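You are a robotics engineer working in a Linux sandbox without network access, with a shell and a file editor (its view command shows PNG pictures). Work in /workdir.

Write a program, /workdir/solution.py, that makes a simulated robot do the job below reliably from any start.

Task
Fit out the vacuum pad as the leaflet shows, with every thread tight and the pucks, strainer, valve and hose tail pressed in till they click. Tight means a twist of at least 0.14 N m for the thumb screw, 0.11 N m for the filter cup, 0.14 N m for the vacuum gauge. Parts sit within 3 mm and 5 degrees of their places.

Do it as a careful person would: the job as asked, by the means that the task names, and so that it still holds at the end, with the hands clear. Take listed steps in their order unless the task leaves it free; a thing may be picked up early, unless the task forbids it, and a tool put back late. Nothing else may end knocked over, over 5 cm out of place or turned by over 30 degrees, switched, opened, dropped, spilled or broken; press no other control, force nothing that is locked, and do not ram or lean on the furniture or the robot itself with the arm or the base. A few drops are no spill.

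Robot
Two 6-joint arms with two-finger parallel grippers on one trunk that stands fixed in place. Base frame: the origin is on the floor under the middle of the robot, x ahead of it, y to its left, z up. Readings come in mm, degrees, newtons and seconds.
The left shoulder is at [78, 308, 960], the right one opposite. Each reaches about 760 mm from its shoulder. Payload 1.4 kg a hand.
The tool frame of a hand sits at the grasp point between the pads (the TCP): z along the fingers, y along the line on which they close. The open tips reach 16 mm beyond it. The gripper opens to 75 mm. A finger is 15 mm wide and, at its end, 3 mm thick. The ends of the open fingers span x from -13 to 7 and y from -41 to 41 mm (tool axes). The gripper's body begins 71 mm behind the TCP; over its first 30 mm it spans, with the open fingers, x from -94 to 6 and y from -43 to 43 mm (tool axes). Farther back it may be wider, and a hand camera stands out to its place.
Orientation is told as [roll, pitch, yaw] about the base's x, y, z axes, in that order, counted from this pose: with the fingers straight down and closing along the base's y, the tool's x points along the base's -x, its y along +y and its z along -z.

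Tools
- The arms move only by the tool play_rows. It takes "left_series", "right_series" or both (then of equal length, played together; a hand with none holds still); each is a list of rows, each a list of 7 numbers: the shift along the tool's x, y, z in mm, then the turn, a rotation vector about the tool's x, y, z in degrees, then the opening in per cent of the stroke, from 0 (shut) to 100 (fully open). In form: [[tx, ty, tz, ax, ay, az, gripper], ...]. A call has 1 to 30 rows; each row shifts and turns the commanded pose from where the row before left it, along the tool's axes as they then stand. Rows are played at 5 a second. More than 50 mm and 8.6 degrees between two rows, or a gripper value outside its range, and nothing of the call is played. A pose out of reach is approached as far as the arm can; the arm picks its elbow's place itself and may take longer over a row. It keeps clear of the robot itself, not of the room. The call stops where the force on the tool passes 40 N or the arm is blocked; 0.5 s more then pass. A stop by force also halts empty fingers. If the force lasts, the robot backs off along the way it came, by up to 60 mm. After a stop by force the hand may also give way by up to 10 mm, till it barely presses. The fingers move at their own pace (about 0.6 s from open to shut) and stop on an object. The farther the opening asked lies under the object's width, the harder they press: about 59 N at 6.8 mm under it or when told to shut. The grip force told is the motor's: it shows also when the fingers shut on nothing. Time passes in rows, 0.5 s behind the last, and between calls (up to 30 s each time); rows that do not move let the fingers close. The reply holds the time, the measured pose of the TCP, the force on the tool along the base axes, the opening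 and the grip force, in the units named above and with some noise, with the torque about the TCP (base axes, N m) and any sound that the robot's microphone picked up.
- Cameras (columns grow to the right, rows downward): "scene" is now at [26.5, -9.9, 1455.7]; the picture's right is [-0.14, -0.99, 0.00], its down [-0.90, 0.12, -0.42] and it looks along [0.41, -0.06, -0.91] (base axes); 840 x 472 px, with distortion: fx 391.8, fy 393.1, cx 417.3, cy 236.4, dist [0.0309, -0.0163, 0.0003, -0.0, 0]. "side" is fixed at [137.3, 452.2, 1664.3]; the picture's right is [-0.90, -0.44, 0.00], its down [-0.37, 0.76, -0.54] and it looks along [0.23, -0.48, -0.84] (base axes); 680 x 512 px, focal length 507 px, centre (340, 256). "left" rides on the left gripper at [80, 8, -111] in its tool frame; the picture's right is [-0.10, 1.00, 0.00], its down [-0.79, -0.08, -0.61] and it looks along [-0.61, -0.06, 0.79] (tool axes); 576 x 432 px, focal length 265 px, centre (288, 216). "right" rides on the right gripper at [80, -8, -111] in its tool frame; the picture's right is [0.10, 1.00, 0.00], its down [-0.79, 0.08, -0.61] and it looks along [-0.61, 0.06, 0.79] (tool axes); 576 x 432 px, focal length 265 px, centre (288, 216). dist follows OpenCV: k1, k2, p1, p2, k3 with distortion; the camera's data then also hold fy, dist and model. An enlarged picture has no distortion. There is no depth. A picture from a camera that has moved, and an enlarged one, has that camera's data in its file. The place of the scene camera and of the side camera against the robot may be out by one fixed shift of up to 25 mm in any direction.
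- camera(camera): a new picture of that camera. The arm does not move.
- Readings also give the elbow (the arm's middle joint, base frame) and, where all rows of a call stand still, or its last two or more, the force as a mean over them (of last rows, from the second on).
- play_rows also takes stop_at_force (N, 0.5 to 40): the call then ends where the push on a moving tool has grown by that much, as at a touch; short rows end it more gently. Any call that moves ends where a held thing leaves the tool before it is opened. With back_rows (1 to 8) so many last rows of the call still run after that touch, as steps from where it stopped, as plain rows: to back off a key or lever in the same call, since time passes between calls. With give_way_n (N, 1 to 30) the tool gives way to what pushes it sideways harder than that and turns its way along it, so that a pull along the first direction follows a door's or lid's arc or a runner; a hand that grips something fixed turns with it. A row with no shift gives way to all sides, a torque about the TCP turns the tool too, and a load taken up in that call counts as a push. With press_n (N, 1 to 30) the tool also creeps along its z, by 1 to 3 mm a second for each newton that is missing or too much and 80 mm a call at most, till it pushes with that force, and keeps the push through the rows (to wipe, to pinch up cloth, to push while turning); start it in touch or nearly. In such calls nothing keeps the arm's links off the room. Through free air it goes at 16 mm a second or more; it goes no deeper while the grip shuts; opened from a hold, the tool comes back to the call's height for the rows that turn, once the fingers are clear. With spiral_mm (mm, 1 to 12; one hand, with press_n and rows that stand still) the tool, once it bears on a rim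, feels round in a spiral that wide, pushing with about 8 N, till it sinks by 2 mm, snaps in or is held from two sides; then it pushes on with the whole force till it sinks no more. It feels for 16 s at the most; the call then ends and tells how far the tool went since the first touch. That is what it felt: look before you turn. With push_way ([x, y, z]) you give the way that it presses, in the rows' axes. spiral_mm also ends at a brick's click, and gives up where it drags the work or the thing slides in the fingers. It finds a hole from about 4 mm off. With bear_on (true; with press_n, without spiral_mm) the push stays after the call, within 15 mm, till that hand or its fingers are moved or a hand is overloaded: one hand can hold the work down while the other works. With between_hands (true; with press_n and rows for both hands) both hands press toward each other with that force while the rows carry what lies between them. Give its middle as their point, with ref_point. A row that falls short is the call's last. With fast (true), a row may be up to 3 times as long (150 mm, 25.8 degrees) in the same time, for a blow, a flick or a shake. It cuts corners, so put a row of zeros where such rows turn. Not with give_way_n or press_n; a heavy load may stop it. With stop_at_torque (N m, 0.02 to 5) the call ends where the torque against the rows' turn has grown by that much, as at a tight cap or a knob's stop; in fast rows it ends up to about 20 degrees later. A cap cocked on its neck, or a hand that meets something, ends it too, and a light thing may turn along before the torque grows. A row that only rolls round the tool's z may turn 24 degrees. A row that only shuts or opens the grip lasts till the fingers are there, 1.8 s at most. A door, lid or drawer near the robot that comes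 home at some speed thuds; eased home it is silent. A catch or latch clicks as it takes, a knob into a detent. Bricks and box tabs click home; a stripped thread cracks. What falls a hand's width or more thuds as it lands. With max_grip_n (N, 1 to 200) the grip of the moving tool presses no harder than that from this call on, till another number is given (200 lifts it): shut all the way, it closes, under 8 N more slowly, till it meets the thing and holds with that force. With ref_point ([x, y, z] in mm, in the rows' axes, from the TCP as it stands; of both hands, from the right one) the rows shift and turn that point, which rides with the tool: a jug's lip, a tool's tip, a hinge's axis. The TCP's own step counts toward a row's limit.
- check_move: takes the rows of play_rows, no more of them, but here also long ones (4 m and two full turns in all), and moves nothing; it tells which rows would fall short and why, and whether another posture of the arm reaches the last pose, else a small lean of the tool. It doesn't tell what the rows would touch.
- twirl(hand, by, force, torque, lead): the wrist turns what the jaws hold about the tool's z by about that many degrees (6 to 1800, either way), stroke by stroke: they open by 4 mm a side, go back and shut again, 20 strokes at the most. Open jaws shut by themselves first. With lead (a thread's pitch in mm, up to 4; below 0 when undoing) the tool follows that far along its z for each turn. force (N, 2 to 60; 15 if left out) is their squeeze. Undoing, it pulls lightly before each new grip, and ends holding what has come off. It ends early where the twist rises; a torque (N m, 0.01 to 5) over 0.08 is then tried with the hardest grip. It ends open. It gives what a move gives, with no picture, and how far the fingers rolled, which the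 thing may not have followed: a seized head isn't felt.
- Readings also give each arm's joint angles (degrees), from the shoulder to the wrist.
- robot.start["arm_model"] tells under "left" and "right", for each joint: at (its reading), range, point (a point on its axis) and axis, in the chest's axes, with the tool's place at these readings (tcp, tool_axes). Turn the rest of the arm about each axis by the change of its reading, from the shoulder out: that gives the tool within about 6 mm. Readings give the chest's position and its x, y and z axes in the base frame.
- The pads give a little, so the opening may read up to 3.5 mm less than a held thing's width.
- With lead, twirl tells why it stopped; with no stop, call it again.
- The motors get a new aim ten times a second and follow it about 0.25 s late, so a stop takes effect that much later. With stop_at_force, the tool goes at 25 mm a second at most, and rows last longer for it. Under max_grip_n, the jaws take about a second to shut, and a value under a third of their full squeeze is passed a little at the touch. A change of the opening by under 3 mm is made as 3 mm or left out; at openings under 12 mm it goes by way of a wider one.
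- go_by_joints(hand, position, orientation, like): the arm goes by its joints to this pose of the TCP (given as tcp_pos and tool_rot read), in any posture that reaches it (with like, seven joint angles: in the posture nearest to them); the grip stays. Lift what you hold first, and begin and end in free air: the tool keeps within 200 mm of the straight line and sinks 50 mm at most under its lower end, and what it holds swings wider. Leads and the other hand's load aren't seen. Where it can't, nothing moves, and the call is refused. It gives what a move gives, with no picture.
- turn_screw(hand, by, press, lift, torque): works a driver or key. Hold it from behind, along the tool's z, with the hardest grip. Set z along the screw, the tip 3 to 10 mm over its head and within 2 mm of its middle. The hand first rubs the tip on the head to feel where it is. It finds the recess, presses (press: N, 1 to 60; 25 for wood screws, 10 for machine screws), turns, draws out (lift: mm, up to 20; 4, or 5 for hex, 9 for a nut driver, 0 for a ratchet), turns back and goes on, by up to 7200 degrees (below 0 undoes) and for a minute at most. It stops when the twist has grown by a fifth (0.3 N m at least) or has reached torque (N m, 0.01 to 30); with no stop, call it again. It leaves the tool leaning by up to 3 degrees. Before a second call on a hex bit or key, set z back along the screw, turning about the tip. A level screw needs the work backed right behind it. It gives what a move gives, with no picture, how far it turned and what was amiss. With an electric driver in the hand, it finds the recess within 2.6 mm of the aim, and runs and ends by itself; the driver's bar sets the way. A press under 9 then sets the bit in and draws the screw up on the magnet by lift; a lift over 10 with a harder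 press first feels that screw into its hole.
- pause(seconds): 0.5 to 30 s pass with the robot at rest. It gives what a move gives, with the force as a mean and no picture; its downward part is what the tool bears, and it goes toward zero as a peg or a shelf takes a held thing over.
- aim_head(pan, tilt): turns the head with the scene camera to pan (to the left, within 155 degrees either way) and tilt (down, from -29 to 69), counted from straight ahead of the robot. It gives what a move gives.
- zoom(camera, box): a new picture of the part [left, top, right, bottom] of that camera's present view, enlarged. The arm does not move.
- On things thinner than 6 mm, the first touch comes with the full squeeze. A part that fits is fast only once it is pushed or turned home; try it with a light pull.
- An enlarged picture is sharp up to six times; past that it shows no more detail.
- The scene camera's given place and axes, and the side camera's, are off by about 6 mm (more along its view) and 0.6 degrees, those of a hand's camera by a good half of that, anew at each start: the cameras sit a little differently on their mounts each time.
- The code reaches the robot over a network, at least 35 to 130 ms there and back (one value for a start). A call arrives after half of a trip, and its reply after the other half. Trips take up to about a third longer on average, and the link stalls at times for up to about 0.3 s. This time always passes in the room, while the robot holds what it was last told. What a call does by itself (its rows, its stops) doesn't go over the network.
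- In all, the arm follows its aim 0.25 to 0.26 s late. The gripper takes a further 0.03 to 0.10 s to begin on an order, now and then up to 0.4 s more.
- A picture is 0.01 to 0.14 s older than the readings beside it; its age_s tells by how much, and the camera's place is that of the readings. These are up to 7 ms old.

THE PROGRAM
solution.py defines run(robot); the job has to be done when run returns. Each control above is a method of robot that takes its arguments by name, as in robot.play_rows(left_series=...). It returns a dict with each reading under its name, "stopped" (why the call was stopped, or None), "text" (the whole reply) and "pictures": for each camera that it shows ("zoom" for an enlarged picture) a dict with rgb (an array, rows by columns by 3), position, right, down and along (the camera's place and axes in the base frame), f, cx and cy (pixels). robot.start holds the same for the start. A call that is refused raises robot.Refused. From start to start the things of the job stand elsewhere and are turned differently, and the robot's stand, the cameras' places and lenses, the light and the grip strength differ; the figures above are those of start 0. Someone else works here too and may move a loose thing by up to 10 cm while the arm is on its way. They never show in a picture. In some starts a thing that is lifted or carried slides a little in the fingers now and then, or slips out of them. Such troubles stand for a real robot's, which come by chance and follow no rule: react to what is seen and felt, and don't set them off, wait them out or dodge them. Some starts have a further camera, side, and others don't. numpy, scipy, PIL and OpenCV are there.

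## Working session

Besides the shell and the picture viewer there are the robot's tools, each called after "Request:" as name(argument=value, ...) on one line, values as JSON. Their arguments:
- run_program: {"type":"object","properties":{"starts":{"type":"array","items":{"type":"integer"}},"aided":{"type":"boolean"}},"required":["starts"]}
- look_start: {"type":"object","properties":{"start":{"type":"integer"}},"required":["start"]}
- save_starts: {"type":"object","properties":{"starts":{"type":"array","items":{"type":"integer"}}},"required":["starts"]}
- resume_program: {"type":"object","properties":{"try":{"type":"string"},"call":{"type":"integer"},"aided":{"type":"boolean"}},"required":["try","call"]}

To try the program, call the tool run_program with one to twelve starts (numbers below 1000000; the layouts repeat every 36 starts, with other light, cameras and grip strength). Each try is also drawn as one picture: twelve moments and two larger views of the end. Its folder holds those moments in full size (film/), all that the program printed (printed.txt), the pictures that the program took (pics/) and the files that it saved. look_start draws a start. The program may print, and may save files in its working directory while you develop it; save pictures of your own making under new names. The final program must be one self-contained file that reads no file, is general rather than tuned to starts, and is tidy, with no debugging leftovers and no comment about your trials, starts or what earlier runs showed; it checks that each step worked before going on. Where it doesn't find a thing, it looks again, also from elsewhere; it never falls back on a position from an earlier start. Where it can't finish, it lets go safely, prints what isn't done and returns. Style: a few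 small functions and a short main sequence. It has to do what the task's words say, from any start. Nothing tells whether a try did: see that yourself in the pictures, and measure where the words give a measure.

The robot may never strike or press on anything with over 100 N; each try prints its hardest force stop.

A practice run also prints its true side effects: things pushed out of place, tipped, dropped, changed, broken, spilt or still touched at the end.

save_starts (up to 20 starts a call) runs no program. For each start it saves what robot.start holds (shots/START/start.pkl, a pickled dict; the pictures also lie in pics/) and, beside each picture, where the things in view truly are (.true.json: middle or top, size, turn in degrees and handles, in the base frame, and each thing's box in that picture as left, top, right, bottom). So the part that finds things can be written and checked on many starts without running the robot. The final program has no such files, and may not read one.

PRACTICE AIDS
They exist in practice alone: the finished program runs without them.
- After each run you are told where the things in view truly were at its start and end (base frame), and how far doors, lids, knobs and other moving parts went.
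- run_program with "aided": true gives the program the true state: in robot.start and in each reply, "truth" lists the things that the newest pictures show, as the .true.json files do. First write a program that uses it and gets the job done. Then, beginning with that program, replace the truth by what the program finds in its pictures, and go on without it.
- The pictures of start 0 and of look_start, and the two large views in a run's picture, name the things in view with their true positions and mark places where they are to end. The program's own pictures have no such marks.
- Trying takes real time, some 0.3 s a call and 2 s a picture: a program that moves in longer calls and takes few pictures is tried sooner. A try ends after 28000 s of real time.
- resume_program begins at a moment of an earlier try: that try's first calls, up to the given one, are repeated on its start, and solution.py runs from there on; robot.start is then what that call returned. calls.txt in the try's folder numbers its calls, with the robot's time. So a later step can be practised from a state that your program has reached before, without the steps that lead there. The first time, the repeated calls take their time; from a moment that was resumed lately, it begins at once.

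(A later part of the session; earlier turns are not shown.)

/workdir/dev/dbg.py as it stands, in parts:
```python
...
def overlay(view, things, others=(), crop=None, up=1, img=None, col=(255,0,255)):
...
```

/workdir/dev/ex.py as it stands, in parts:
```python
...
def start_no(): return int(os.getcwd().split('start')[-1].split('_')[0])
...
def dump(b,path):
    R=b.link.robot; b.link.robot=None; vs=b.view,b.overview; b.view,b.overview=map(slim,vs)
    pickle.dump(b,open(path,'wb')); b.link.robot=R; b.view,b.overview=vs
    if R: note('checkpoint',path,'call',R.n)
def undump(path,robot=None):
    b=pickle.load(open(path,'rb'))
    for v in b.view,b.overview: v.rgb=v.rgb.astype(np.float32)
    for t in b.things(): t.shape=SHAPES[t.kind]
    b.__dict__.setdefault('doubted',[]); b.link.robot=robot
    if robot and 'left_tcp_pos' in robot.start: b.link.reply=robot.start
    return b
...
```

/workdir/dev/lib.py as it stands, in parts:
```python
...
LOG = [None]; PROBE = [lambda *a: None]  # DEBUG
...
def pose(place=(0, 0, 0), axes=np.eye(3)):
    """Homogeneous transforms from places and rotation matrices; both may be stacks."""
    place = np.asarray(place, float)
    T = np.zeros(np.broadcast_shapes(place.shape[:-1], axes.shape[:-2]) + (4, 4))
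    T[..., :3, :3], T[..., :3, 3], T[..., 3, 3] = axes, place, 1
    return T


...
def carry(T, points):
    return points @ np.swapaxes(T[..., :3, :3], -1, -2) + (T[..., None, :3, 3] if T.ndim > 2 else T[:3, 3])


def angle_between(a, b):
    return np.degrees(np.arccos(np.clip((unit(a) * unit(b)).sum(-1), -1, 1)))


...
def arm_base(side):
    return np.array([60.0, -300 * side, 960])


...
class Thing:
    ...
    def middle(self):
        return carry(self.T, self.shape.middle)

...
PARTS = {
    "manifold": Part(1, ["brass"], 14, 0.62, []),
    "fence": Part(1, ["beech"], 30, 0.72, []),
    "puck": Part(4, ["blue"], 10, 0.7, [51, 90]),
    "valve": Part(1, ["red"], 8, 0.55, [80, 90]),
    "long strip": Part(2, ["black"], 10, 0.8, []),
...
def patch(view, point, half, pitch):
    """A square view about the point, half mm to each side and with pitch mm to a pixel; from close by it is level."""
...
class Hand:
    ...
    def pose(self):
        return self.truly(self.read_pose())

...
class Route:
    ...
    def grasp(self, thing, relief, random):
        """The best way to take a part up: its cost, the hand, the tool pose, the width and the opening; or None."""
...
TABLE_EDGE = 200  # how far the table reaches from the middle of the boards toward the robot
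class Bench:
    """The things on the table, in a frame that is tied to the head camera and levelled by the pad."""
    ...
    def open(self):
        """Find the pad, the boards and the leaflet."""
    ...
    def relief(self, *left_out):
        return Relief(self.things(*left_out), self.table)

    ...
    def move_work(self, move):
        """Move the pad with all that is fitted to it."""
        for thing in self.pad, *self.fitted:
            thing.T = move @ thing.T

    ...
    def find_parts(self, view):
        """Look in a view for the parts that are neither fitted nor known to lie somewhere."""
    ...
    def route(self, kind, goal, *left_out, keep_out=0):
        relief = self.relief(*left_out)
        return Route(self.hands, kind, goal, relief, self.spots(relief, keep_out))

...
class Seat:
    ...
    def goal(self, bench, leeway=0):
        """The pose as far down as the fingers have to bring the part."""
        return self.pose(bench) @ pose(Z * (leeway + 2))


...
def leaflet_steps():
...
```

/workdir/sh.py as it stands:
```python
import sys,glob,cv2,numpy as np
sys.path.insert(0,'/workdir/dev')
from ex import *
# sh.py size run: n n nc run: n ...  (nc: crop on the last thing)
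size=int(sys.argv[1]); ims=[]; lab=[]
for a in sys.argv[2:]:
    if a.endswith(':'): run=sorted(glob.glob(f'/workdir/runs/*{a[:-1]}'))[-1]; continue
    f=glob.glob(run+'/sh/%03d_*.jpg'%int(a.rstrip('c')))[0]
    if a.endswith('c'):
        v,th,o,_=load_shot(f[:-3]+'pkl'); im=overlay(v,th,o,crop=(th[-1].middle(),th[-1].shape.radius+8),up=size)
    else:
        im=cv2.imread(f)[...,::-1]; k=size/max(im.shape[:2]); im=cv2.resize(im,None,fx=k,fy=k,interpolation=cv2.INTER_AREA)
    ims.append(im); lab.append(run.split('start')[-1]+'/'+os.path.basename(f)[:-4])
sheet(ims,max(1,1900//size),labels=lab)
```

View /workdir/pics/starts0.png

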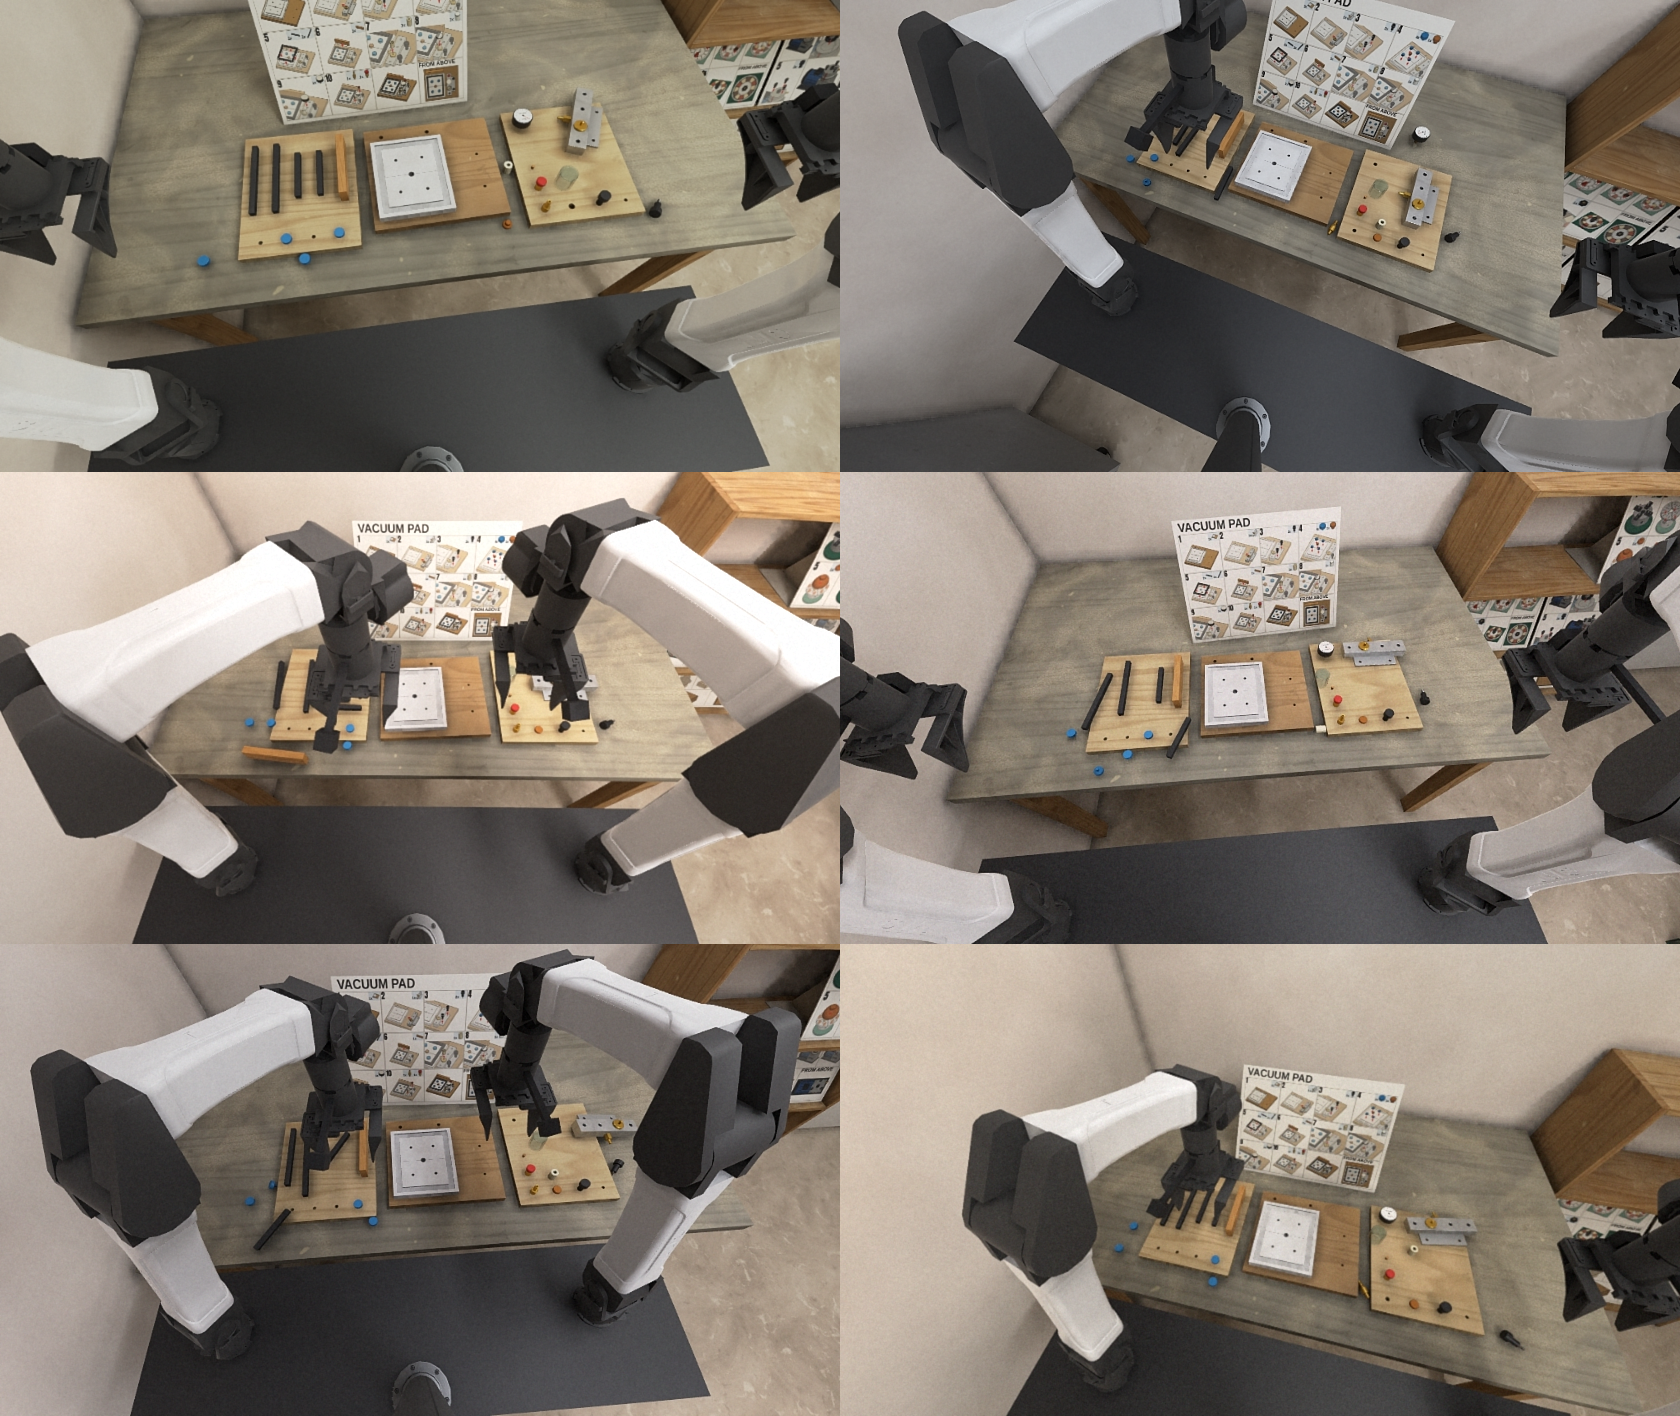

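```bash
cd /workdir; cp -r src dev/src_ctx8; cat > solution.py <<'E'
import sys; sys.path.insert(0,'/workdir/dev')
from ex import *
@safe
def run(robot):
    b=Bench(robot); b.open(); dump(b,'/workdir/dev/ck/b%d.pkl'%start_no())
E
cat dev/dbg.py; cat dev/w4.py; ls -la dev/ck | awk '{print $5,$9}' | head -20 | tr '\n' ' '; df -h . | tail -1
```

```text
import numpy as np, cv2, pickle
def overlay(view, things, others=(), crop=None, up=1, img=None, col=(255,0,255)):
    im=np.clip(view.rgb if img is None else img,0,255).astype(np.uint8)
    if crop is None: lo=np.zeros(2,int); hi=view.size
    else:
        c=view.project(crop[0]); r=crop[1]*view.scale(crop[0]); lo=np.clip(c-r,0,view.size-2).astype(int); hi=np.clip(c+r,lo+2,view.size).astype(int)
    im=np.ascontiguousarray(im[lo[1]:hi[1],lo[0]:hi[0]])
    if up>20: up=up/max(im.shape[:2])
    im=cv2.resize(im,None,fx=up,fy=up,interpolation=cv2.INTER_CUBIC)
    for t in things:
        px=view.edges(t,[o for o in others if o is not t])[2]
        for u in (px-lo+.5)*up-.5:
            if 0<=u[0]<im.shape[1]-1 and 0<=u[1]<im.shape[0]-1: im[int(u[1]+.5),int(u[0]+.5)]=col
    return im
def sheet(ims,cols,out='/workdir/pics/m.png',labels=None):
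    H=max(i.shape[0] for i in ims);W=max(i.shape[1] for i in ims);rows=(len(ims)+cols-1)//cols
    m=np.zeros((rows*H,min(cols,len(ims))*W,3),np.uint8)
    for k,i in enumerate(ims):
        y,x=k//cols*H,k%cols*W; m[y:y+i.shape[0],x:x+i.shape[1]]=i
        if labels: cv2.putText(m,labels[k],(x+2,y+12),0,.42,(255,255,0),1,cv2.LINE_AA)
    cv2.imwrite(out,m[...,::-1])
TRUTH=[None]
class Log:
    def __init__(s,robot,keep=True): s.r=robot;s.log=[];s.start=robot.start;s.Refused=robot.Refused;s.keep=keep;s.n=0
    def __getattr__(s,n):
        def f(**k):
            s.n+=1
            try: r=getattr(s.r,n)(**k)
            except s.r.Refused as e:
                print('refused',n,e); raise
            if s.keep: s.log.append((n,k,r))
            if r.get('truth'): TRUTH[0]=r['truth']
            return r
        return f
    def save(s): pickle.dump((s.start,s.log),open('log.pkl','wb'))
from ex import *
import re
def truths(s):
    L=open('dev/truth.txt').read().split(f'== {s} ')[1].split('\n== ')[0].split('\n')[1:]; out=[]
    for l in L:
        m=re.match(r'\s+(.*?) (\[.*?\]) (\S+) (\S+)',l)
        if m: out.append((m[1],np.array(eval(m[2])),float(m[3]),float(m[4])))
    return out
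def placed(b,s):
    tr=truths(s); f=lambda n:[t for t in tr if t[0]==n][0]; p=f('vacuum pad'); d=b.boards[0].T[:3,3]-b.boards[1].T[:3,3]; R=turn(Z,np.degrees(np.arctan2(-d[0],d[1])))
    return [(n,b.pad.middle()+carry(R,q-p[1]),a,t) for n,q,a,t in tr]
if __name__=='__main__':
  ims=[]
  for s,name in ((0,'filter cup'),(9,'filter cup'),(2,'filter cup'),(0,'filter cartridge'),(10,'filter cartridge'),(14,'filter cartridge')):
    b=undump(f'dev/ck/b{s}.pkl'); p=[q for n,q,_,_ in placed(b,s) if n==name][0]; v,_=patch(b.view,p,42,.28); t=tones(v)
    g=lambda x,lo,hi: cv2.applyColorMap(np.clip((x-lo)/(hi-lo)*255,0,255).astype(np.uint8),cv2.COLORMAP_TURBO)[...,::-1]
    ims.append(np.vstack([np.clip(v.rgb,0,255).astype(np.uint8),g(t[...,1],-.2,.6),g(t[...,2],-.05,.25)]))
  sheet(ims,6)
  4096 . 4096 .. 22890335 b0.pkl 25413000 b1.pkl 24673213 b10.pkl 23006093 b11.pkl 27762106 b12.pkl 28267760 b13.pkl 25812750 b14.pkl 25380519 b15.pkl 25783184 b2.pkl 22197713 b3.pkl 26290860 b4.pkl 24145853 b5.pkl 22342307 b6.pkl 23489069 b7.pkl 24155693 b8.pkl 25320101 b9.pkl 29716395 c4.pkl /dev/vda        252G  9.7G   72G  12% /
```

Request:
run_program(starts=[16,17,18,19,20,21,22,23])

```text
start 16: the program ran to its end; ended at 5 s after 14 calls; force stops 0; side effects: none; picture: runs/045_start16/film.png
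truly, at the start (base frame, mm): vacuum pad middle [517.0, 14.0, 758.0], turned -91.0 degrees; long seal strip middle [560.0, 380.0, 764.0], turned -90.0 degrees; long seal strip middle [560.0, 336.0, 764.0], turned -90.0 degrees; short seal strip middle [560.0, 292.0, 764.0], turned -90.0 degrees; short seal strip middle [560.0, 248.0, 764.0], turned -90.0 degrees; wooden fence middle [560.0, 200.0, 770.0], turned 0.0 degrees; manifold block middle [542.0, -361.0, 778.0], turned -84.0 degrees; filter cartridge middle [505.0, -162.0, 770.0], turned -96.0 degrees; thumb screw middle [420.0, -300.0, 767.0], turned -90.0 degrees; thumb screw middle [420.0, -355.0, 767.0], turned -90.0 degrees; bronze strainer middle [445.0, -141.0, 748.0], turned 171.0 degrees; support puck middle [441.0, 464.0, 748.0], turned 79.0 degrees; support puck middle [440.0, 419.0, 748.0], turned 7.0 degrees; support puck middle [639.0, 417.0, 747.0], turned 157.0 degrees; support puck middle [420.0, 215.0, 757.0], turned -90.0 degrees; filter cup middle [572.0, -242.0, 778.0], turned -140.0 degrees
truly, at the end (base frame, mm): vacuum pad middle [517.0, 14.0, 758.0], turned -91.0 degrees; long seal strip middle [560.0, 380.0, 764.0], turned -90.0 degrees; long seal strip middle [560.0, 336.0, 764.0], turned -90.0 degrees; short seal strip middle [560.0, 292.0, 764.0], turned -90.0 degrees; short seal strip middle [560.0, 248.0, 764.0], turned -90.0 degrees; wooden fence middle [560.0, 200.0, 770.0], turned 0.0 degrees; manifold block middle [542.0, -361.0, 778.0], turned -84.0 degrees; filter cartridge middle [505.0, -162.0, 770.0], turned -96.0 degrees; thumb screw middle [420.0, -300.0, 767.0], turned -90.0 degrees; thumb screw middle [420.0, -355.0, 767.0], turned -90.0 degrees; bronze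 strainer middle [445.0, -141.0, 748.0], turned 171.0 degrees; support puck middle [441.0, 464.0, 748.0], turned 79.0 degrees; support puck middle [440.0, 419.0, 748.0], turned 7.0 degrees; support puck middle [639.0, 417.0, 747.0], turned 157.0 degrees; support puck middle [420.0, 215.0, 757.0], turned -90.0 degrees; filter cup middle [572.0, -242.0, 778.0], turned -140.0 degrees
cpu 3

start 17: the program ran to its end; ended at 6 s after 14 calls; force stops 0; side effects: none; picture: runs/045_start17/film.png
truly, at the start (base frame, mm): vacuum pad middle [430.0, -40.0, 758.0], turned -90.0 degrees; long seal strip middle [460.0, 330.0, 764.0], turned -90.0 degrees; long seal strip middle [460.0, 286.0, 764.0], turned -90.0 degrees; short seal strip middle [460.0, 242.0, 764.0], turned -90.0 degrees; short seal strip middle [460.0, 198.0, 764.0], turned -90.0 degrees; wooden fence middle [460.0, 150.0, 770.0], turned 0.0 degrees; manifold block middle [461.0, -412.0, 778.0], turned -21.0 degrees; filter cartridge middle [464.0, -270.0, 770.0], turned 43.0 degrees; thumb screw middle [320.0, -350.0, 767.0], turned -90.0 degrees; thumb screw middle [339.0, -488.0, 748.0], turned -165.0 degrees; bronze strainer middle [399.0, -188.0, 748.0], turned 176.0 degrees; support puck middle [342.0, 387.0, 748.0], turned -93.0 degrees; support puck middle [320.0, 265.0, 757.0], turned -90.0 degrees; support puck middle [497.0, 366.0, 748.0], turned 71.0 degrees; support puck middle [320.0, 165.0, 757.0], turned -90.0 degrees; filter cup middle [462.0, -219.0, 778.0], turned -106.0 degrees
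truly, at the end (base frame, mm): vacuum pad middle [430.0, -40.0, 758.0], turned -90.0 degrees; long seal strip middle [460.0, 330.0, 764.0], turned -90.0 degrees; long seal strip middle [460.0, 286.0, 764.0], turned -90.0 degrees; short seal strip middle [460.0, 242.0, 764.0], turned -90.0 degrees; short seal strip middle [460.0, 198.0, 764.0], turned -90.0 degrees; wooden fence middle [460.0, 150.0, 770.0], turned 0.0 degrees; manifold block middle [461.0, -412.0, 778.0], turned -21.0 degrees; filter cartridge middle [464.0, -270.0, 770.0], turned 43.0 degrees; thumb screw middle [320.0, -350.0, 767.0], turned -90.0 degrees; thumb screw middle [339.0, -488.0, 748.0], turned -165.0 degrees; bronze strainer middle [399.0, -188.0, 748.0], turned 176.0 degrees; support puck middle [342.0, 387.0, 748.0], turned -93.0 degrees; support puck middle [320.0, 265.0, 757.0], turned -90.0 degrees; support puck middle [497.0, 366.0, 748.0], turned 71.0 degrees; support puck middle [320.0, 165.0, 757.0], turned -90.0 degrees; filter cup middle [462.0, -219.0, 778.0], turned -106.0 degrees
cpu 3

start 18: the program ran to its end; ended at 5 s after 14 calls; force stops 0; side effects: none; picture: runs/045_start18/film.png
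truly, at the start (base frame, mm): vacuum pad middle [457.0, -97.0, 758.0], turned -93.0 degrees; long seal strip middle [522.0, 280.0, 764.0], turned -90.0 degrees; long seal strip middle [522.0, 236.0, 764.0], turned -90.0 degrees; short seal strip middle [522.0, 192.0, 764.0], turned -90.0 degrees; short seal strip middle [522.0, 148.0, 764.0], turned -90.0 degrees; wooden fence middle [522.0, 100.0, 770.0], turned 0.0 degrees; manifold block middle [552.0, -493.0, 777.0], turned -144.0 degrees; filter cartridge middle [426.0, -346.0, 770.0], turned 71.0 degrees; thumb screw middle [370.0, -400.0, 767.0], turned -90.0 degrees; thumb screw middle [416.0, -507.0, 748.0], turned 156.0 degrees; bronze strainer middle [370.0, -345.0, 758.0], turned -90.0 degrees; support puck middle [382.0, 264.0, 757.0], turned -90.0 degrees; support puck middle [443.0, 357.0, 748.0], turned 138.0 degrees; support puck middle [327.0, 107.0, 748.0], turned -55.0 degrees; support puck middle [329.0, 289.0, 748.0], turned -82.0 degrees; filter cup middle [522.0, -290.0, 778.0], turned -90.0 degrees
truly, at the end (base frame, mm): vacuum pad middle [457.0, -97.0, 758.0], turned -93.0 degrees; long seal strip middle [522.0, 280.0, 764.0], turned -90.0 degrees; long seal strip middle [522.0, 236.0, 764.0], turned -90.0 degrees; short seal strip middle [522.0, 192.0, 764.0], turned -90.0 degrees; short seal strip middle [522.0, 148.0, 764.0], turned -90.0 degrees; wooden fence middle [522.0, 100.0, 770.0], turned 0.0 degrees; manifold block middle [552.0, -493.0, 777.0], turned -144.0 degrees; filter cartridge middle [426.0, -346.0, 770.0], turned 71.0 degrees; thumb screw middle [370.0, -400.0, 767.0], turned -90.0 degrees; thumb screw middle [416.0, -507.0, 748.0], turned 156.0 degrees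; bronze strainer middle [370.0, -345.0, 758.0], turned -90.0 degrees; support puck middle [382.0, 264.0, 757.0], turned -90.0 degrees; support puck middle [443.0, 357.0, 748.0], turned 138.0 degrees; support puck middle [327.0, 107.0, 748.0], turned -55.0 degrees; support puck middle [329.0, 289.0, 748.0], turned -82.0 degrees; filter cup middle [522.0, -290.0, 778.0], turned -90.0 degrees
cpu 3

start 19: the program ran to its end; ended at 5 s after 14 calls; force stops 0; side effects: none; picture: runs/045_start19/film.png
truly, at the start (base frame, mm): vacuum pad middle [480.0, -40.0, 758.0], turned -90.0 degrees; long seal strip middle [510.0, 330.0, 764.0], turned -90.0 degrees; long seal strip middle [510.0, 286.0, 764.0], turned -90.0 degrees; short seal strip middle [510.0, 242.0, 764.0], turned -90.0 degrees; short seal strip middle [510.0, 198.0, 764.0], turned -90.0 degrees; wooden fence middle [510.0, 150.0, 770.0], turned 0.0 degrees; manifold block middle [553.0, -427.0, 778.0], turned 37.0 degrees; filter cartridge middle [480.0, -290.0, 770.0], turned -49.0 degrees; thumb screw middle [370.0, -350.0, 767.0], turned -90.0 degrees; thumb screw middle [362.0, -447.0, 748.0], turned -153.0 degrees; bronze strainer middle [370.0, -295.0, 758.0], turned -90.0 degrees; support puck middle [445.0, 419.0, 748.0], turned 131.0 degrees; support puck middle [370.0, 265.0, 757.0], turned -90.0 degrees; support puck middle [337.0, 165.0, 757.0], turned -135.0 degrees; support puck middle [360.0, 117.0, 747.0], turned -172.0 degrees; filter cup middle [423.0, -294.0, 778.0], turned -87.0 degrees
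truly, at the end (base frame, mm): vacuum pad middle [480.0, -40.0, 758.0], turned -90.0 degrees; long seal strip middle [510.0, 330.0, 764.0], turned -90.0 degrees; long seal strip middle [510.0, 286.0, 764.0], turned -90.0 degrees; short seal strip middle [510.0, 242.0, 764.0], turned -90.0 degrees; short seal strip middle [510.0, 198.0, 764.0], turned -90.0 degrees; wooden fence middle [510.0, 150.0, 770.0], turned 0.0 degrees; manifold block middle [553.0, -427.0, 778.0], turned 37.0 degrees; filter cartridge middle [480.0, -290.0, 770.0], turned -49.0 degrees; thumb screw middle [370.0, -350.0, 767.0], turned -90.0 degrees; thumb screw middle [362.0, -447.0, 748.0], turned -153.0 degrees; bronze strainer middle [370.0, -295.0, 758.0], turned -90.0 degrees; support puck middle [445.0, 419.0, 748.0], turned 131.0 degrees; support puck middle [370.0, 265.0, 757.0], turned -90.0 degrees; support puck middle [337.0, 165.0, 757.0], turned -135.0 degrees; support puck middle [360.0, 117.0, 747.0], turned -172.0 degrees; filter cup middle [423.0, -294.0, 778.0], turned -87.0 degrees
cpu 3

start 20: the program ran to its end; ended at 6 s after 17 calls; force stops 0; side effects: none; picture: runs/045_start20/film.png
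truly, at the start (base frame, mm): vacuum pad middle [423.0, -31.0, 758.0], turned -88.0 degrees; long seal strip middle [469.0, 341.0, 764.0], turned -88.0 degrees; long seal strip middle [489.0, 385.0, 746.0], turned 54.0 degrees; short seal strip middle [472.0, 253.0, 764.0], turned -88.0 degrees; short seal strip middle [473.0, 209.0, 764.0], turned -88.0 degrees; wooden fence middle [474.0, 161.0, 770.0], turned 2.0 degrees; manifold block middle [460.0, -361.0, 778.0], turned -90.0 degrees; filter cartridge middle [390.0, -180.0, 752.0], turned 100.0 degrees; thumb screw middle [485.0, -459.0, 748.0], turned 168.0 degrees; thumb screw middle [354.0, -466.0, 748.0], turned 172.0 degrees; bronze strainer middle [320.0, -295.0, 758.0], turned -90.0 degrees; support puck middle [275.0, 291.0, 748.0], turned -76.0 degrees; support puck middle [320.0, 417.0, 748.0], turned -81.0 degrees; support puck middle [332.0, 222.0, 757.0], turned -88.0 degrees; support puck middle [278.0, 339.0, 748.0], turned 27.0 degrees; filter cup middle [472.0, -240.0, 778.0], turned -90.0 degrees
truly, at the end (base frame, mm): vacuum pad middle [423.0, -31.0, 758.0], turned -88.0 degrees; long seal strip middle [469.0, 341.0, 764.0], turned -88.0 degrees; long seal strip middle [489.0, 385.0, 746.0], turned 54.0 degrees; short seal strip middle [472.0, 253.0, 764.0], turned -88.0 degrees; short seal strip middle [473.0, 209.0, 764.0], turned -88.0 degrees; wooden fence middle [474.0, 161.0, 770.0], turned 2.0 degrees; manifold block middle [460.0, -361.0, 778.0], turned -90.0 degrees; filter cartridge middle [390.0, -180.0, 752.0], turned 100.0 degrees; thumb screw middle [485.0, -459.0, 748.0], turned 168.0 degrees; thumb screw middle [354.0, -466.0, 748.0], turned 172.0 degrees; bronze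 strainer middle [320.0, -295.0, 758.0], turned -90.0 degrees; support puck middle [275.0, 291.0, 748.0], turned -76.0 degrees; support puck middle [320.0, 417.0, 748.0], turned -81.0 degrees; support puck middle [332.0, 222.0, 757.0], turned -88.0 degrees; support puck middle [278.0, 339.0, 748.0], turned 27.0 degrees; filter cup middle [472.0, -240.0, 778.0], turned -90.0 degrees
cpu 3

start 21: the program ran to its end; ended at 6 s after 14 calls; force stops 0; side effects: none; picture: runs/045_start21/film.png
truly, at the start (base frame, mm): vacuum pad middle [430.0, -90.0, 758.0], turned -90.0 degrees; long seal strip middle [460.0, 280.0, 764.0], turned -90.0 degrees; long seal strip middle [460.0, 236.0, 764.0], turned -90.0 degrees; short seal strip middle [460.0, 192.0, 764.0], turned -90.0 degrees; short seal strip middle [460.0, 148.0, 764.0], turned -90.0 degrees; wooden fence middle [460.0, 100.0, 770.0], turned 0.0 degrees; manifold block middle [522.0, -450.0, 778.0], turned 44.0 degrees; filter cartridge middle [412.0, -318.0, 770.0], turned -85.0 degrees; thumb screw middle [320.0, -400.0, 767.0], turned -90.0 degrees; thumb screw middle [355.0, -514.0, 748.0], turned -77.0 degrees; bronze strainer middle [320.0, -345.0, 758.0], turned -90.0 degrees; support puck middle [358.0, 350.0, 748.0], turned -132.0 degrees; support puck middle [307.0, 336.0, 748.0], turned -157.0 degrees; support puck middle [320.0, 67.0, 747.0], turned -73.0 degrees; support puck middle [276.0, 123.0, 748.0], turned -78.0 degrees; filter cup middle [472.0, -290.0, 778.0], turned -90.0 degrees
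truly, at the end (base frame, mm): vacuum pad middle [430.0, -90.0, 758.0], turned -90.0 degrees; long seal strip middle [460.0, 280.0, 764.0], turned -90.0 degrees; long seal strip middle [460.0, 236.0, 764.0], turned -90.0 degrees; short seal strip middle [460.0, 192.0, 764.0], turned -90.0 degrees; short seal strip middle [460.0, 148.0, 764.0], turned -90.0 degrees; wooden fence middle [460.0, 100.0, 770.0], turned 0.0 degrees; manifold block middle [522.0, -450.0, 778.0], turned 44.0 degrees; filter cartridge middle [412.0, -318.0, 770.0], turned -85.0 degrees; thumb screw middle [320.0, -400.0, 767.0], turned -90.0 degrees; thumb screw middle [355.0, -514.0, 748.0], turned -77.0 degrees; bronze strainer middle [320.0, -345.0, 758.0], turned -90.0 degrees; support puck middle [358.0, 350.0, 748.0], turned -132.0 degrees; support puck middle [307.0, 336.0, 748.0], turned -157.0 degrees; support puck middle [320.0, 67.0, 747.0], turned -73.0 degrees; support puck middle [276.0, 123.0, 748.0], turned -78.0 degrees; filter cup middle [472.0, -290.0, 778.0], turned -90.0 degrees
cpu 3

start 22: the program ran to its end; ended at 5 s after 17 calls; force stops 0; side effects: none; picture: runs/045_start22/film.png
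truly, at the start (base frame, mm): vacuum pad middle [422.0, -48.0, 758.0], turned -92.0 degrees; long seal strip middle [341.0, 259.0, 764.0], turned -176.0 degrees; long seal strip middle [448.0, 290.0, 764.0], turned -88.0 degrees; short seal strip middle [460.0, 373.0, 761.0], turned 20.0 degrees; short seal strip middle [466.0, 237.0, 764.0], turned -114.0 degrees; wooden fence middle [453.0, 154.0, 770.0], turned 2.0 degrees; manifold block middle [510.0, -407.0, 778.0], turned -91.0 degrees; filter cartridge middle [433.0, -295.0, 770.0], turned -170.0 degrees; thumb screw middle [320.0, -350.0, 767.0], turned -90.0 degrees; thumb screw middle [324.0, -461.0, 748.0], turned 163.0 degrees; bronze strainer middle [320.0, -295.0, 758.0], turned -90.0 degrees; support puck middle [289.0, 405.0, 748.0], turned -41.0 degrees; support puck middle [309.0, 264.0, 757.0], turned -88.0 degrees; support puck middle [307.0, 116.0, 747.0], turned -9.0 degrees; support puck middle [347.0, 122.0, 757.0], turned -128.0 degrees; filter cup middle [472.0, -240.0, 778.0], turned -90.0 degrees
truly, at the end (base frame, mm): vacuum pad middle [422.0, -48.0, 758.0], turned -92.0 degrees; long seal strip middle [341.0, 259.0, 764.0], turned -176.0 degrees; long seal strip middle [448.0, 290.0, 764.0], turned -88.0 degrees; short seal strip middle [460.0, 373.0, 761.0], turned 20.0 degrees; short seal strip middle [466.0, 237.0, 764.0], turned -114.0 degrees; wooden fence middle [453.0, 154.0, 770.0], turned 2.0 degrees; manifold block middle [510.0, -407.0, 778.0], turned -91.0 degrees; filter cartridge middle [433.0, -295.0, 770.0], turned -170.0 degrees; thumb screw middle [320.0, -350.0, 767.0], turned -90.0 degrees; thumb screw middle [324.0, -461.0, 748.0], turned 163.0 degrees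; bronze strainer middle [320.0, -295.0, 758.0], turned -90.0 degrees; support puck middle [289.0, 405.0, 748.0], turned -41.0 degrees; support puck middle [309.0, 264.0, 757.0], turned -88.0 degrees; support puck middle [307.0, 116.0, 747.0], turned -9.0 degrees; support puck middle [347.0, 122.0, 757.0], turned -128.0 degrees; filter cup middle [472.0, -240.0, 778.0], turned -90.0 degrees
cpu 3

start 23: the program ran to its end; ended at 6 s after 17 calls; force stops 0; side effects: none; picture: runs/045_start23/film.png
truly, at the start (base frame, mm): vacuum pad middle [427.0, -40.0, 758.0], turned -88.0 degrees; long seal strip middle [460.0, 330.0, 764.0], turned -90.0 degrees; long seal strip middle [460.0, 286.0, 764.0], turned -90.0 degrees; short seal strip middle [460.0, 242.0, 764.0], turned -90.0 degrees; short seal strip middle [460.0, 198.0, 764.0], turned -90.0 degrees; wooden fence middle [460.0, 150.0, 770.0], turned 0.0 degrees; manifold block middle [442.0, -452.0, 774.0], turned -90.0 degrees; filter cartridge middle [423.0, -287.0, 770.0], turned -114.0 degrees; thumb screw middle [320.0, -350.0, 767.0], turned -90.0 degrees; thumb screw middle [276.0, -476.0, 748.0], turned -171.0 degrees; bronze strainer middle [320.0, -295.0, 758.0], turned -90.0 degrees; support puck middle [274.0, 290.0, 750.0], turned -92.0 degrees; support puck middle [285.0, 361.0, 747.0], turned -4.0 degrees; support puck middle [277.0, 155.0, 748.0], turned 179.0 degrees; support puck middle [320.0, 165.0, 757.0], turned -90.0 degrees; filter cup middle [472.0, -240.0, 778.0], turned -90.0 degrees
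truly, at the end (base frame, mm): vacuum pad middle [427.0, -40.0, 758.0], turned -88.0 degrees; long seal strip middle [460.0, 330.0, 764.0], turned -90.0 degrees; long seal strip middle [460.0, 286.0, 764.0], turned -90.0 degrees; short seal strip middle [460.0, 242.0, 764.0], turned -90.0 degrees; short seal strip middle [460.0, 198.0, 764.0], turned -90.0 degrees; wooden fence middle [460.0, 150.0, 770.0], turned 0.0 degrees; manifold block middle [442.0, -452.0, 774.0], turned -90.0 degrees; filter cartridge middle [423.0, -287.0, 770.0], turned -114.0 degrees; thumb screw middle [320.0, -350.0, 767.0], turned -90.0 degrees; thumb screw middle [276.0, -476.0, 748.0], turned -171.0 degrees; bronze strainer middle [320.0, -295.0, 758.0], turned -90.0 degrees; support puck middle [274.0, 290.0, 750.0], turned -92.0 degrees; support puck middle [285.0, 361.0, 747.0], turned -4.0 degrees; support puck middle [277.0, 155.0, 748.0], turned 179.0 degrees; support puck middle [320.0, 165.0, 757.0], turned -90.0 degrees; filter cup middle [472.0, -240.0, 778.0], turned -90.0 degrees
cpu 3
```

```bash
cd /workdir; cat > dev/fp.py <<'E'
# find parts on saved surveys -> ck/p{s}.pkl (no pictures)
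import sys; sys.path.insert(0,'/workdir/dev')
from ex import *
import multiprocessing as mp, io
def one(s):
    LOG[0]=io.StringIO(); b=undump(f'/workdir/dev/ck/b{s}.pkl'); b.loose=[]; b.upset=False; t0=time.process_time(); b.find_parts(b.view)
    if not hasattr(b,'homes'): b.homes=[x.T for x in b.boards]
    c=b.centre; v,_=patch(b.view,c+[0,0,10],520,1.0)
    cv2.imwrite(f'/workdir/pics/lay{s}.png',overlay(b.view,b.loose,crop=None,up=900)[...,::-1])
    for v in b.view,b.overview: v.rgb=v.rgb[:2,:2]
    dump(b,f'/workdir/dev/ck/p{s}.pkl')
    return s,len(b.loose),round(time.process_time()-t0),[(t.kind,round(float(t.quality),2)) for t in b.loose if t.quality<PARTS[t.kind].sure-0.03]
if __name__=='__main__':
    with mp.Pool(2) as p:
        for r in p.imap(one,[int(a) for a in sys.argv[1:]] or range(24)): print(*r)
E
OMP_NUM_THREADS=1 python3 dev/fp.py
```

```text
0 18 14 []
1 18 14 []
2 18 18 [('long strip', 0.68)]
3 18 16 []
4 18 24 []
5 18 14 [('hose tail', 0.54)]
6 18 18 [('hose tail', 0.52)]
7 18 16 []
8 18 11 []
9 18 17 [('hose tail', 0.57)]
10 18 24 [('manifold', 0.44), ('screw', 0.59), ('screw', 0.56)]
11 18 15 [('screw', 0.56)]
12 18 14 [('screw', 0.58)]
13 18 21 [('manifold', 0.58)]
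14 18 18 []
15 18 15 []
16 18 16 []
17 18 13 [('screw', 0.5)]
18 18 13 []
19 18 13 [('hose tail', 0.55)]
20 18 11 []
21 18 15 [('screw', 0.52)]
22 18 14 []
23 18 21 [('manifold', 0.58)]
```

```bash
cd /workdir; cat > dev/fg.py <<'E'
# grasp feasibility per layout, pad drawn near
import sys; sys.path.insert(0,'/workdir/dev')
from ex import *
import multiprocessing as mp, io
def one(s):
    LOG[0]=io.StringIO(); b=undump(f'/workdir/dev/ck/p{s}.pkl'); t0=time.process_time(); out=[]
    for h in b.hands: h.parked=True
    corners=carry(b.pad.T,b.pad.shape.corners); pull=max(0,min(b.pad.T[0,3]-360,corners[:,0].min()-(b.centre[0]-TABLE_EDGE-45)))
    x0=b.pad.T[0,3]; b.move_work(pose(-pull*X)); done=set()
    for seat in leaflet_steps():
        things=[t for t in b.loose if t.kind==seat.kind]
        gs=[b.route(seat.kind,seat.goal(b),t).grasp(t,b.relief(t),b.random) for t in things]
        k=int(np.argmin([g.cost if g else 1e9 for g in gs])); t,g=things[k],gs[k]
        if not g or g.cost>22:
            m=t.middle(); out.append('%s %s t%d r%d %s'%(t.kind,np.rint(m-b.centre*[1,1,0]-b.table*Z).astype(int),angle_between(t.T[:3,2],Z),min(norm((m-arm_base(x))[:2]) for x in (1,-1)),g and round(g.cost)))
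        b.loose.remove(t); b.fitted.append(t); t.T=seat.pose(b)
    return s,'x%d-%d'%(x0,pull),'%ds'%(time.process_time()-t0),'; '.join(out)
if __name__=='__main__':
    with mp.Pool(2) as p:
        for r in p.imap(one,[int(a) for a in sys.argv[1:]] or range(24)): print(*r,flush=True)
E
OMP_NUM_THREADS=1 timeout 570 python3 dev/fg.py
```

```text
0 x466-106 10s strainer [-128 -123    8] t179 r292 None
1 x499-123 13s puck [ 35 424   9] t179 r549 37; puck [-181  344    8] t179 r322 40; short strip [-103  156    6] t0 r350 None; gauge [ 234 -288   21] t1 r701 None; hose tail [-117 -151    7] t90 r435 39
2 x467-107 9s 
3 x499-124 22s manifold [  99 -331   38] t0 r556 None; puck [-185  363    9] t179 r270 38; cartridge [-120 -152    9] t89 r351 28
4 x447-87 17s 
5 x424-64 8s hose tail [ -99 -148    7] t90 r308 None
6 x506-116 8s cartridge [198 -53   9] t89 r681 None; hose tail [ -69 -147    7] t90 r402 39
7 x445-85 15s screw [  34 -415    8] t77 r445 24; screw [-157 -361    8] t77 r252 25; puck [-91 430   8] t179 r280 43; valve [ -60 -155   10] t90 r313 32
8 x411-51 14s puck [-155  167    9] t89 r321 28; puck [-179  279    8] t179 r228 44
9 x360-0 19s puck [-148  391    7] t51 r171 None; cup [-173 -174   18] t89 r158 39; hose tail [  41 -156    9] t74 r366 None
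10 x587-124 22s puck [-153  285    9] t88 r316 23; puck [-177  177    9] t179 r343 39; strainer [-109 -126    8] t179 r359 52
11 x489-128 14s screw [-159 -376    9] t77 r288 26; puck [-165  365    9] t179 r283 39
12 x402-42 9s screw [ -91 -407    8] t77 r298 None; hose tail [  -8 -154    7] t90 r368 34
13 x387-27 8s puck [-152  340    8] t0 r171 None
14 x476-116 11s valve [  13 -143    9] t80 r461 27
15 x476-116 27s puck [-173  271    9] t179 r262 43; cartridge [ -77 -150    9] t90 r375 25; valve [  -5 -150   10] t89 r444 31
16 x492-110 16s puck [107 408   8] t51 r578 23
17 x437-77 18s strainer [ -31 -147    8] t63 r377 22; hose tail [ -94 -150    7] t90 r317 None
18 x442-82 16s 
19 x459-99 12s screw [-116 -408    8] t78 r325 32; hose tail [ -78 -149    9] t74 r357 28
20 x395-35 17s puck [-166  324    9] t179 r199 44
21 x423-63 11s puck [-120  427    9] t179 r258 37; hose tail [ -44 -153    7] t91 r335 None
22 x425-65 14s screw [ -98 -423    8] t76 r326 24
23 x395-35 18s puck [-158  330    9] t90 r195 42
```

```bash
cd /workdir; for f in runs/04[0-4]*/log.txt; do awk -v f=$f '/=====/{k=$3} /sank/{s=$0} / down \[/{d=$0; getline; while($0!~/measure/ && (getline)>0){}; if(k=="screw"){gsub(/\[|\]/," ",s);gsub(/\[|\]/," ",d);split(s,a," ");split(d,b," ");m=$0;gsub(/\[|\]/," ",m);split(m,c," ");printf "%s/%s/%s(q%s) ", a[4],b[4],c[6],c[3]}}' $f; done; echo; for f in runs/04[0-4]*/log.txt; do echo -n "$(echo $f | sed 's/.*start//;s/.log.txt//'): "; grep 'strip width' $f | awk '{printf "%s ",$3}'; done; echo; grep -E 'TRUE.*strip|=====' runs/044_start4/log.txt | sed -n 9,30p; python3 - <<'E'
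import cv2
im=cv2.imread('/workdir/runs/044_start4/film/11_2077s.png'); print(im.shape)
E
ls runs/044_start4/sh | sed -n '110,150p' | grep jpg | tr '\n' ' '
```

```text
6.6/6.1/6.5(q0.76) 5./4.7/5.8(q0.77) 4.9/4.4/5.8(q0.8) 5.1/4.6/7.(q0.85) 5.4/5.1/5.4(q0.75) 5.9/5.3/5.3(q0.84) 7.8/5.9/5.(q0.75) 4.8/4.4/4.3(q0.76) 5.3/4.9/4.8(q0.74) 5.8/5.1/6.6(q0.79) 4.5/3.7/6.(q0.79) 6.5/3.3/6.9(q0.82) 5.6/5.1/5.2(q0.77) 4.6/4./4.7(q0.82) 6.4/3.6/5.7(q0.78) 6.9/7.1/11.7(q0.38) 
1: 10: 16: 2: 22: 23: 3: 4: 6: 9: 0: 10.4 10.4 10.6 10.4 10.6 10.4 10.4 10.4 10.4 10.4 4: 10.5 10.8 10.5 10.5 10.7 10.5 10.6 10.7 10.5 10.5 10.5 10.7 7: 10.4 10.4 10.4 10.4 8: 10.4 10.4 10.4 10.4 10.4 10.4 10.4 10.4 10.4 10.4 10.4 10.4 10.4 0: 4: 8: 0: 8: 2: 10.6 11.5 10.6 10.6 4: 10.6 10.7 10.7 10.7 10.7 7: 10.4 10.4 10.4 10.4 8: 10.4 10.4 10.4 10.4 
===== 8 long strip 954.6
   TRUE long strip [ 0. 60.  2.] 180.0 0
===== 9 long strip 1227.5
   TRUE long strip [ -1. -59.   2.] 0.0 0
   TRUE long strip [-1. 60.  2.] 180.0 0
===== 10 short strip 1336.6
   TRUE short strip [74.  1.  2.] 90.0 0
===== 11 short strip 1439.6
   TRUE short strip [-75.   0.   2.] -90.0 0
   TRUE short strip [74.  1.  2.] 90.0 0
===== 12 fence 1568.9
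===== 13 cartridge 1643.1
===== 14 cup 1702.0
===== 15 gauge 1818.9
===== 16 hose tail 1942.3
===== 17 valve 2005.1
(400, 640, 3)
057_aim.jpg 058_survey.jpg 059_inspect.jpg 060_hover.jpg 061_aim.jpg 062_aim.jpg 063_measure.jpg 064_inspect.jpg 065_hover.jpg 066_aim.jpg 067_aim.jpg 068_measure.jpg 069_inspect.jpg 070_hover.jpg 071_aim.jpg 072_aim.jpg 073_measure.jpg 074_inspect.jpg 075_hover.jpg 076_hover.jpg 077_aim.jpg 
```

```bash
cd /workdir; sed -n '/===== 10 short/,/===== 13/p' runs/044_start4/log.txt | grep -E '#|=====|stands|arrive|take|measure|peck|sank' | tr '\n' ' ' | cut -c1-1800; python3 sh.py 500 044_start4: 68 73 77 78 79 83 84 85
```

```text
===== 10 short strip 1336.6    #69 inspect take short strip left 3.64 tilt 10.01 12 28    #70 hover arrive short strip 0.86 tilt 9.96    #71 aim    #72 aim measure short strip 0.84 [ 0.4 -0.5 -0.  -0.   0.4  0.1]    #73 measure stands short strip [2.3 0.9 2.3] ===== 11 short strip 1439.6    #74 inspect take short strip left 7.4 tilt 14.21 12 28    #75 hover take short strip left 8.49 tilt 13.79 12 28    #76 hover arrive short strip 1.16 tilt 10.13    #77 aim    #78 aim    #79 aim measure short strip 0.81 [-0.2  0.2 -0.1  0.  -0.7 -0.1]    #80 measure stands short strip [2.7 1.8 2.6] ===== 12 fence 1568.9    #81 inspect take fence left 3.22 tilt 9.99 16 32    #82 hover arrive fence 1.25 tilt 10.28    #83 aim    #84 aim   peck [0. 0.] [-0.  -0.5 -5.5] -0.1   sank [-0.2 -0.6  2.6  0.3 -0.2 -0.1] 1.6 measure fence 0.76 [-0.4 -2.8  1.5  0.6 -0.7 -0.1]    #85 measure stands fence [0.9 0.7] ===== 13 cartridge 1643.1 
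```

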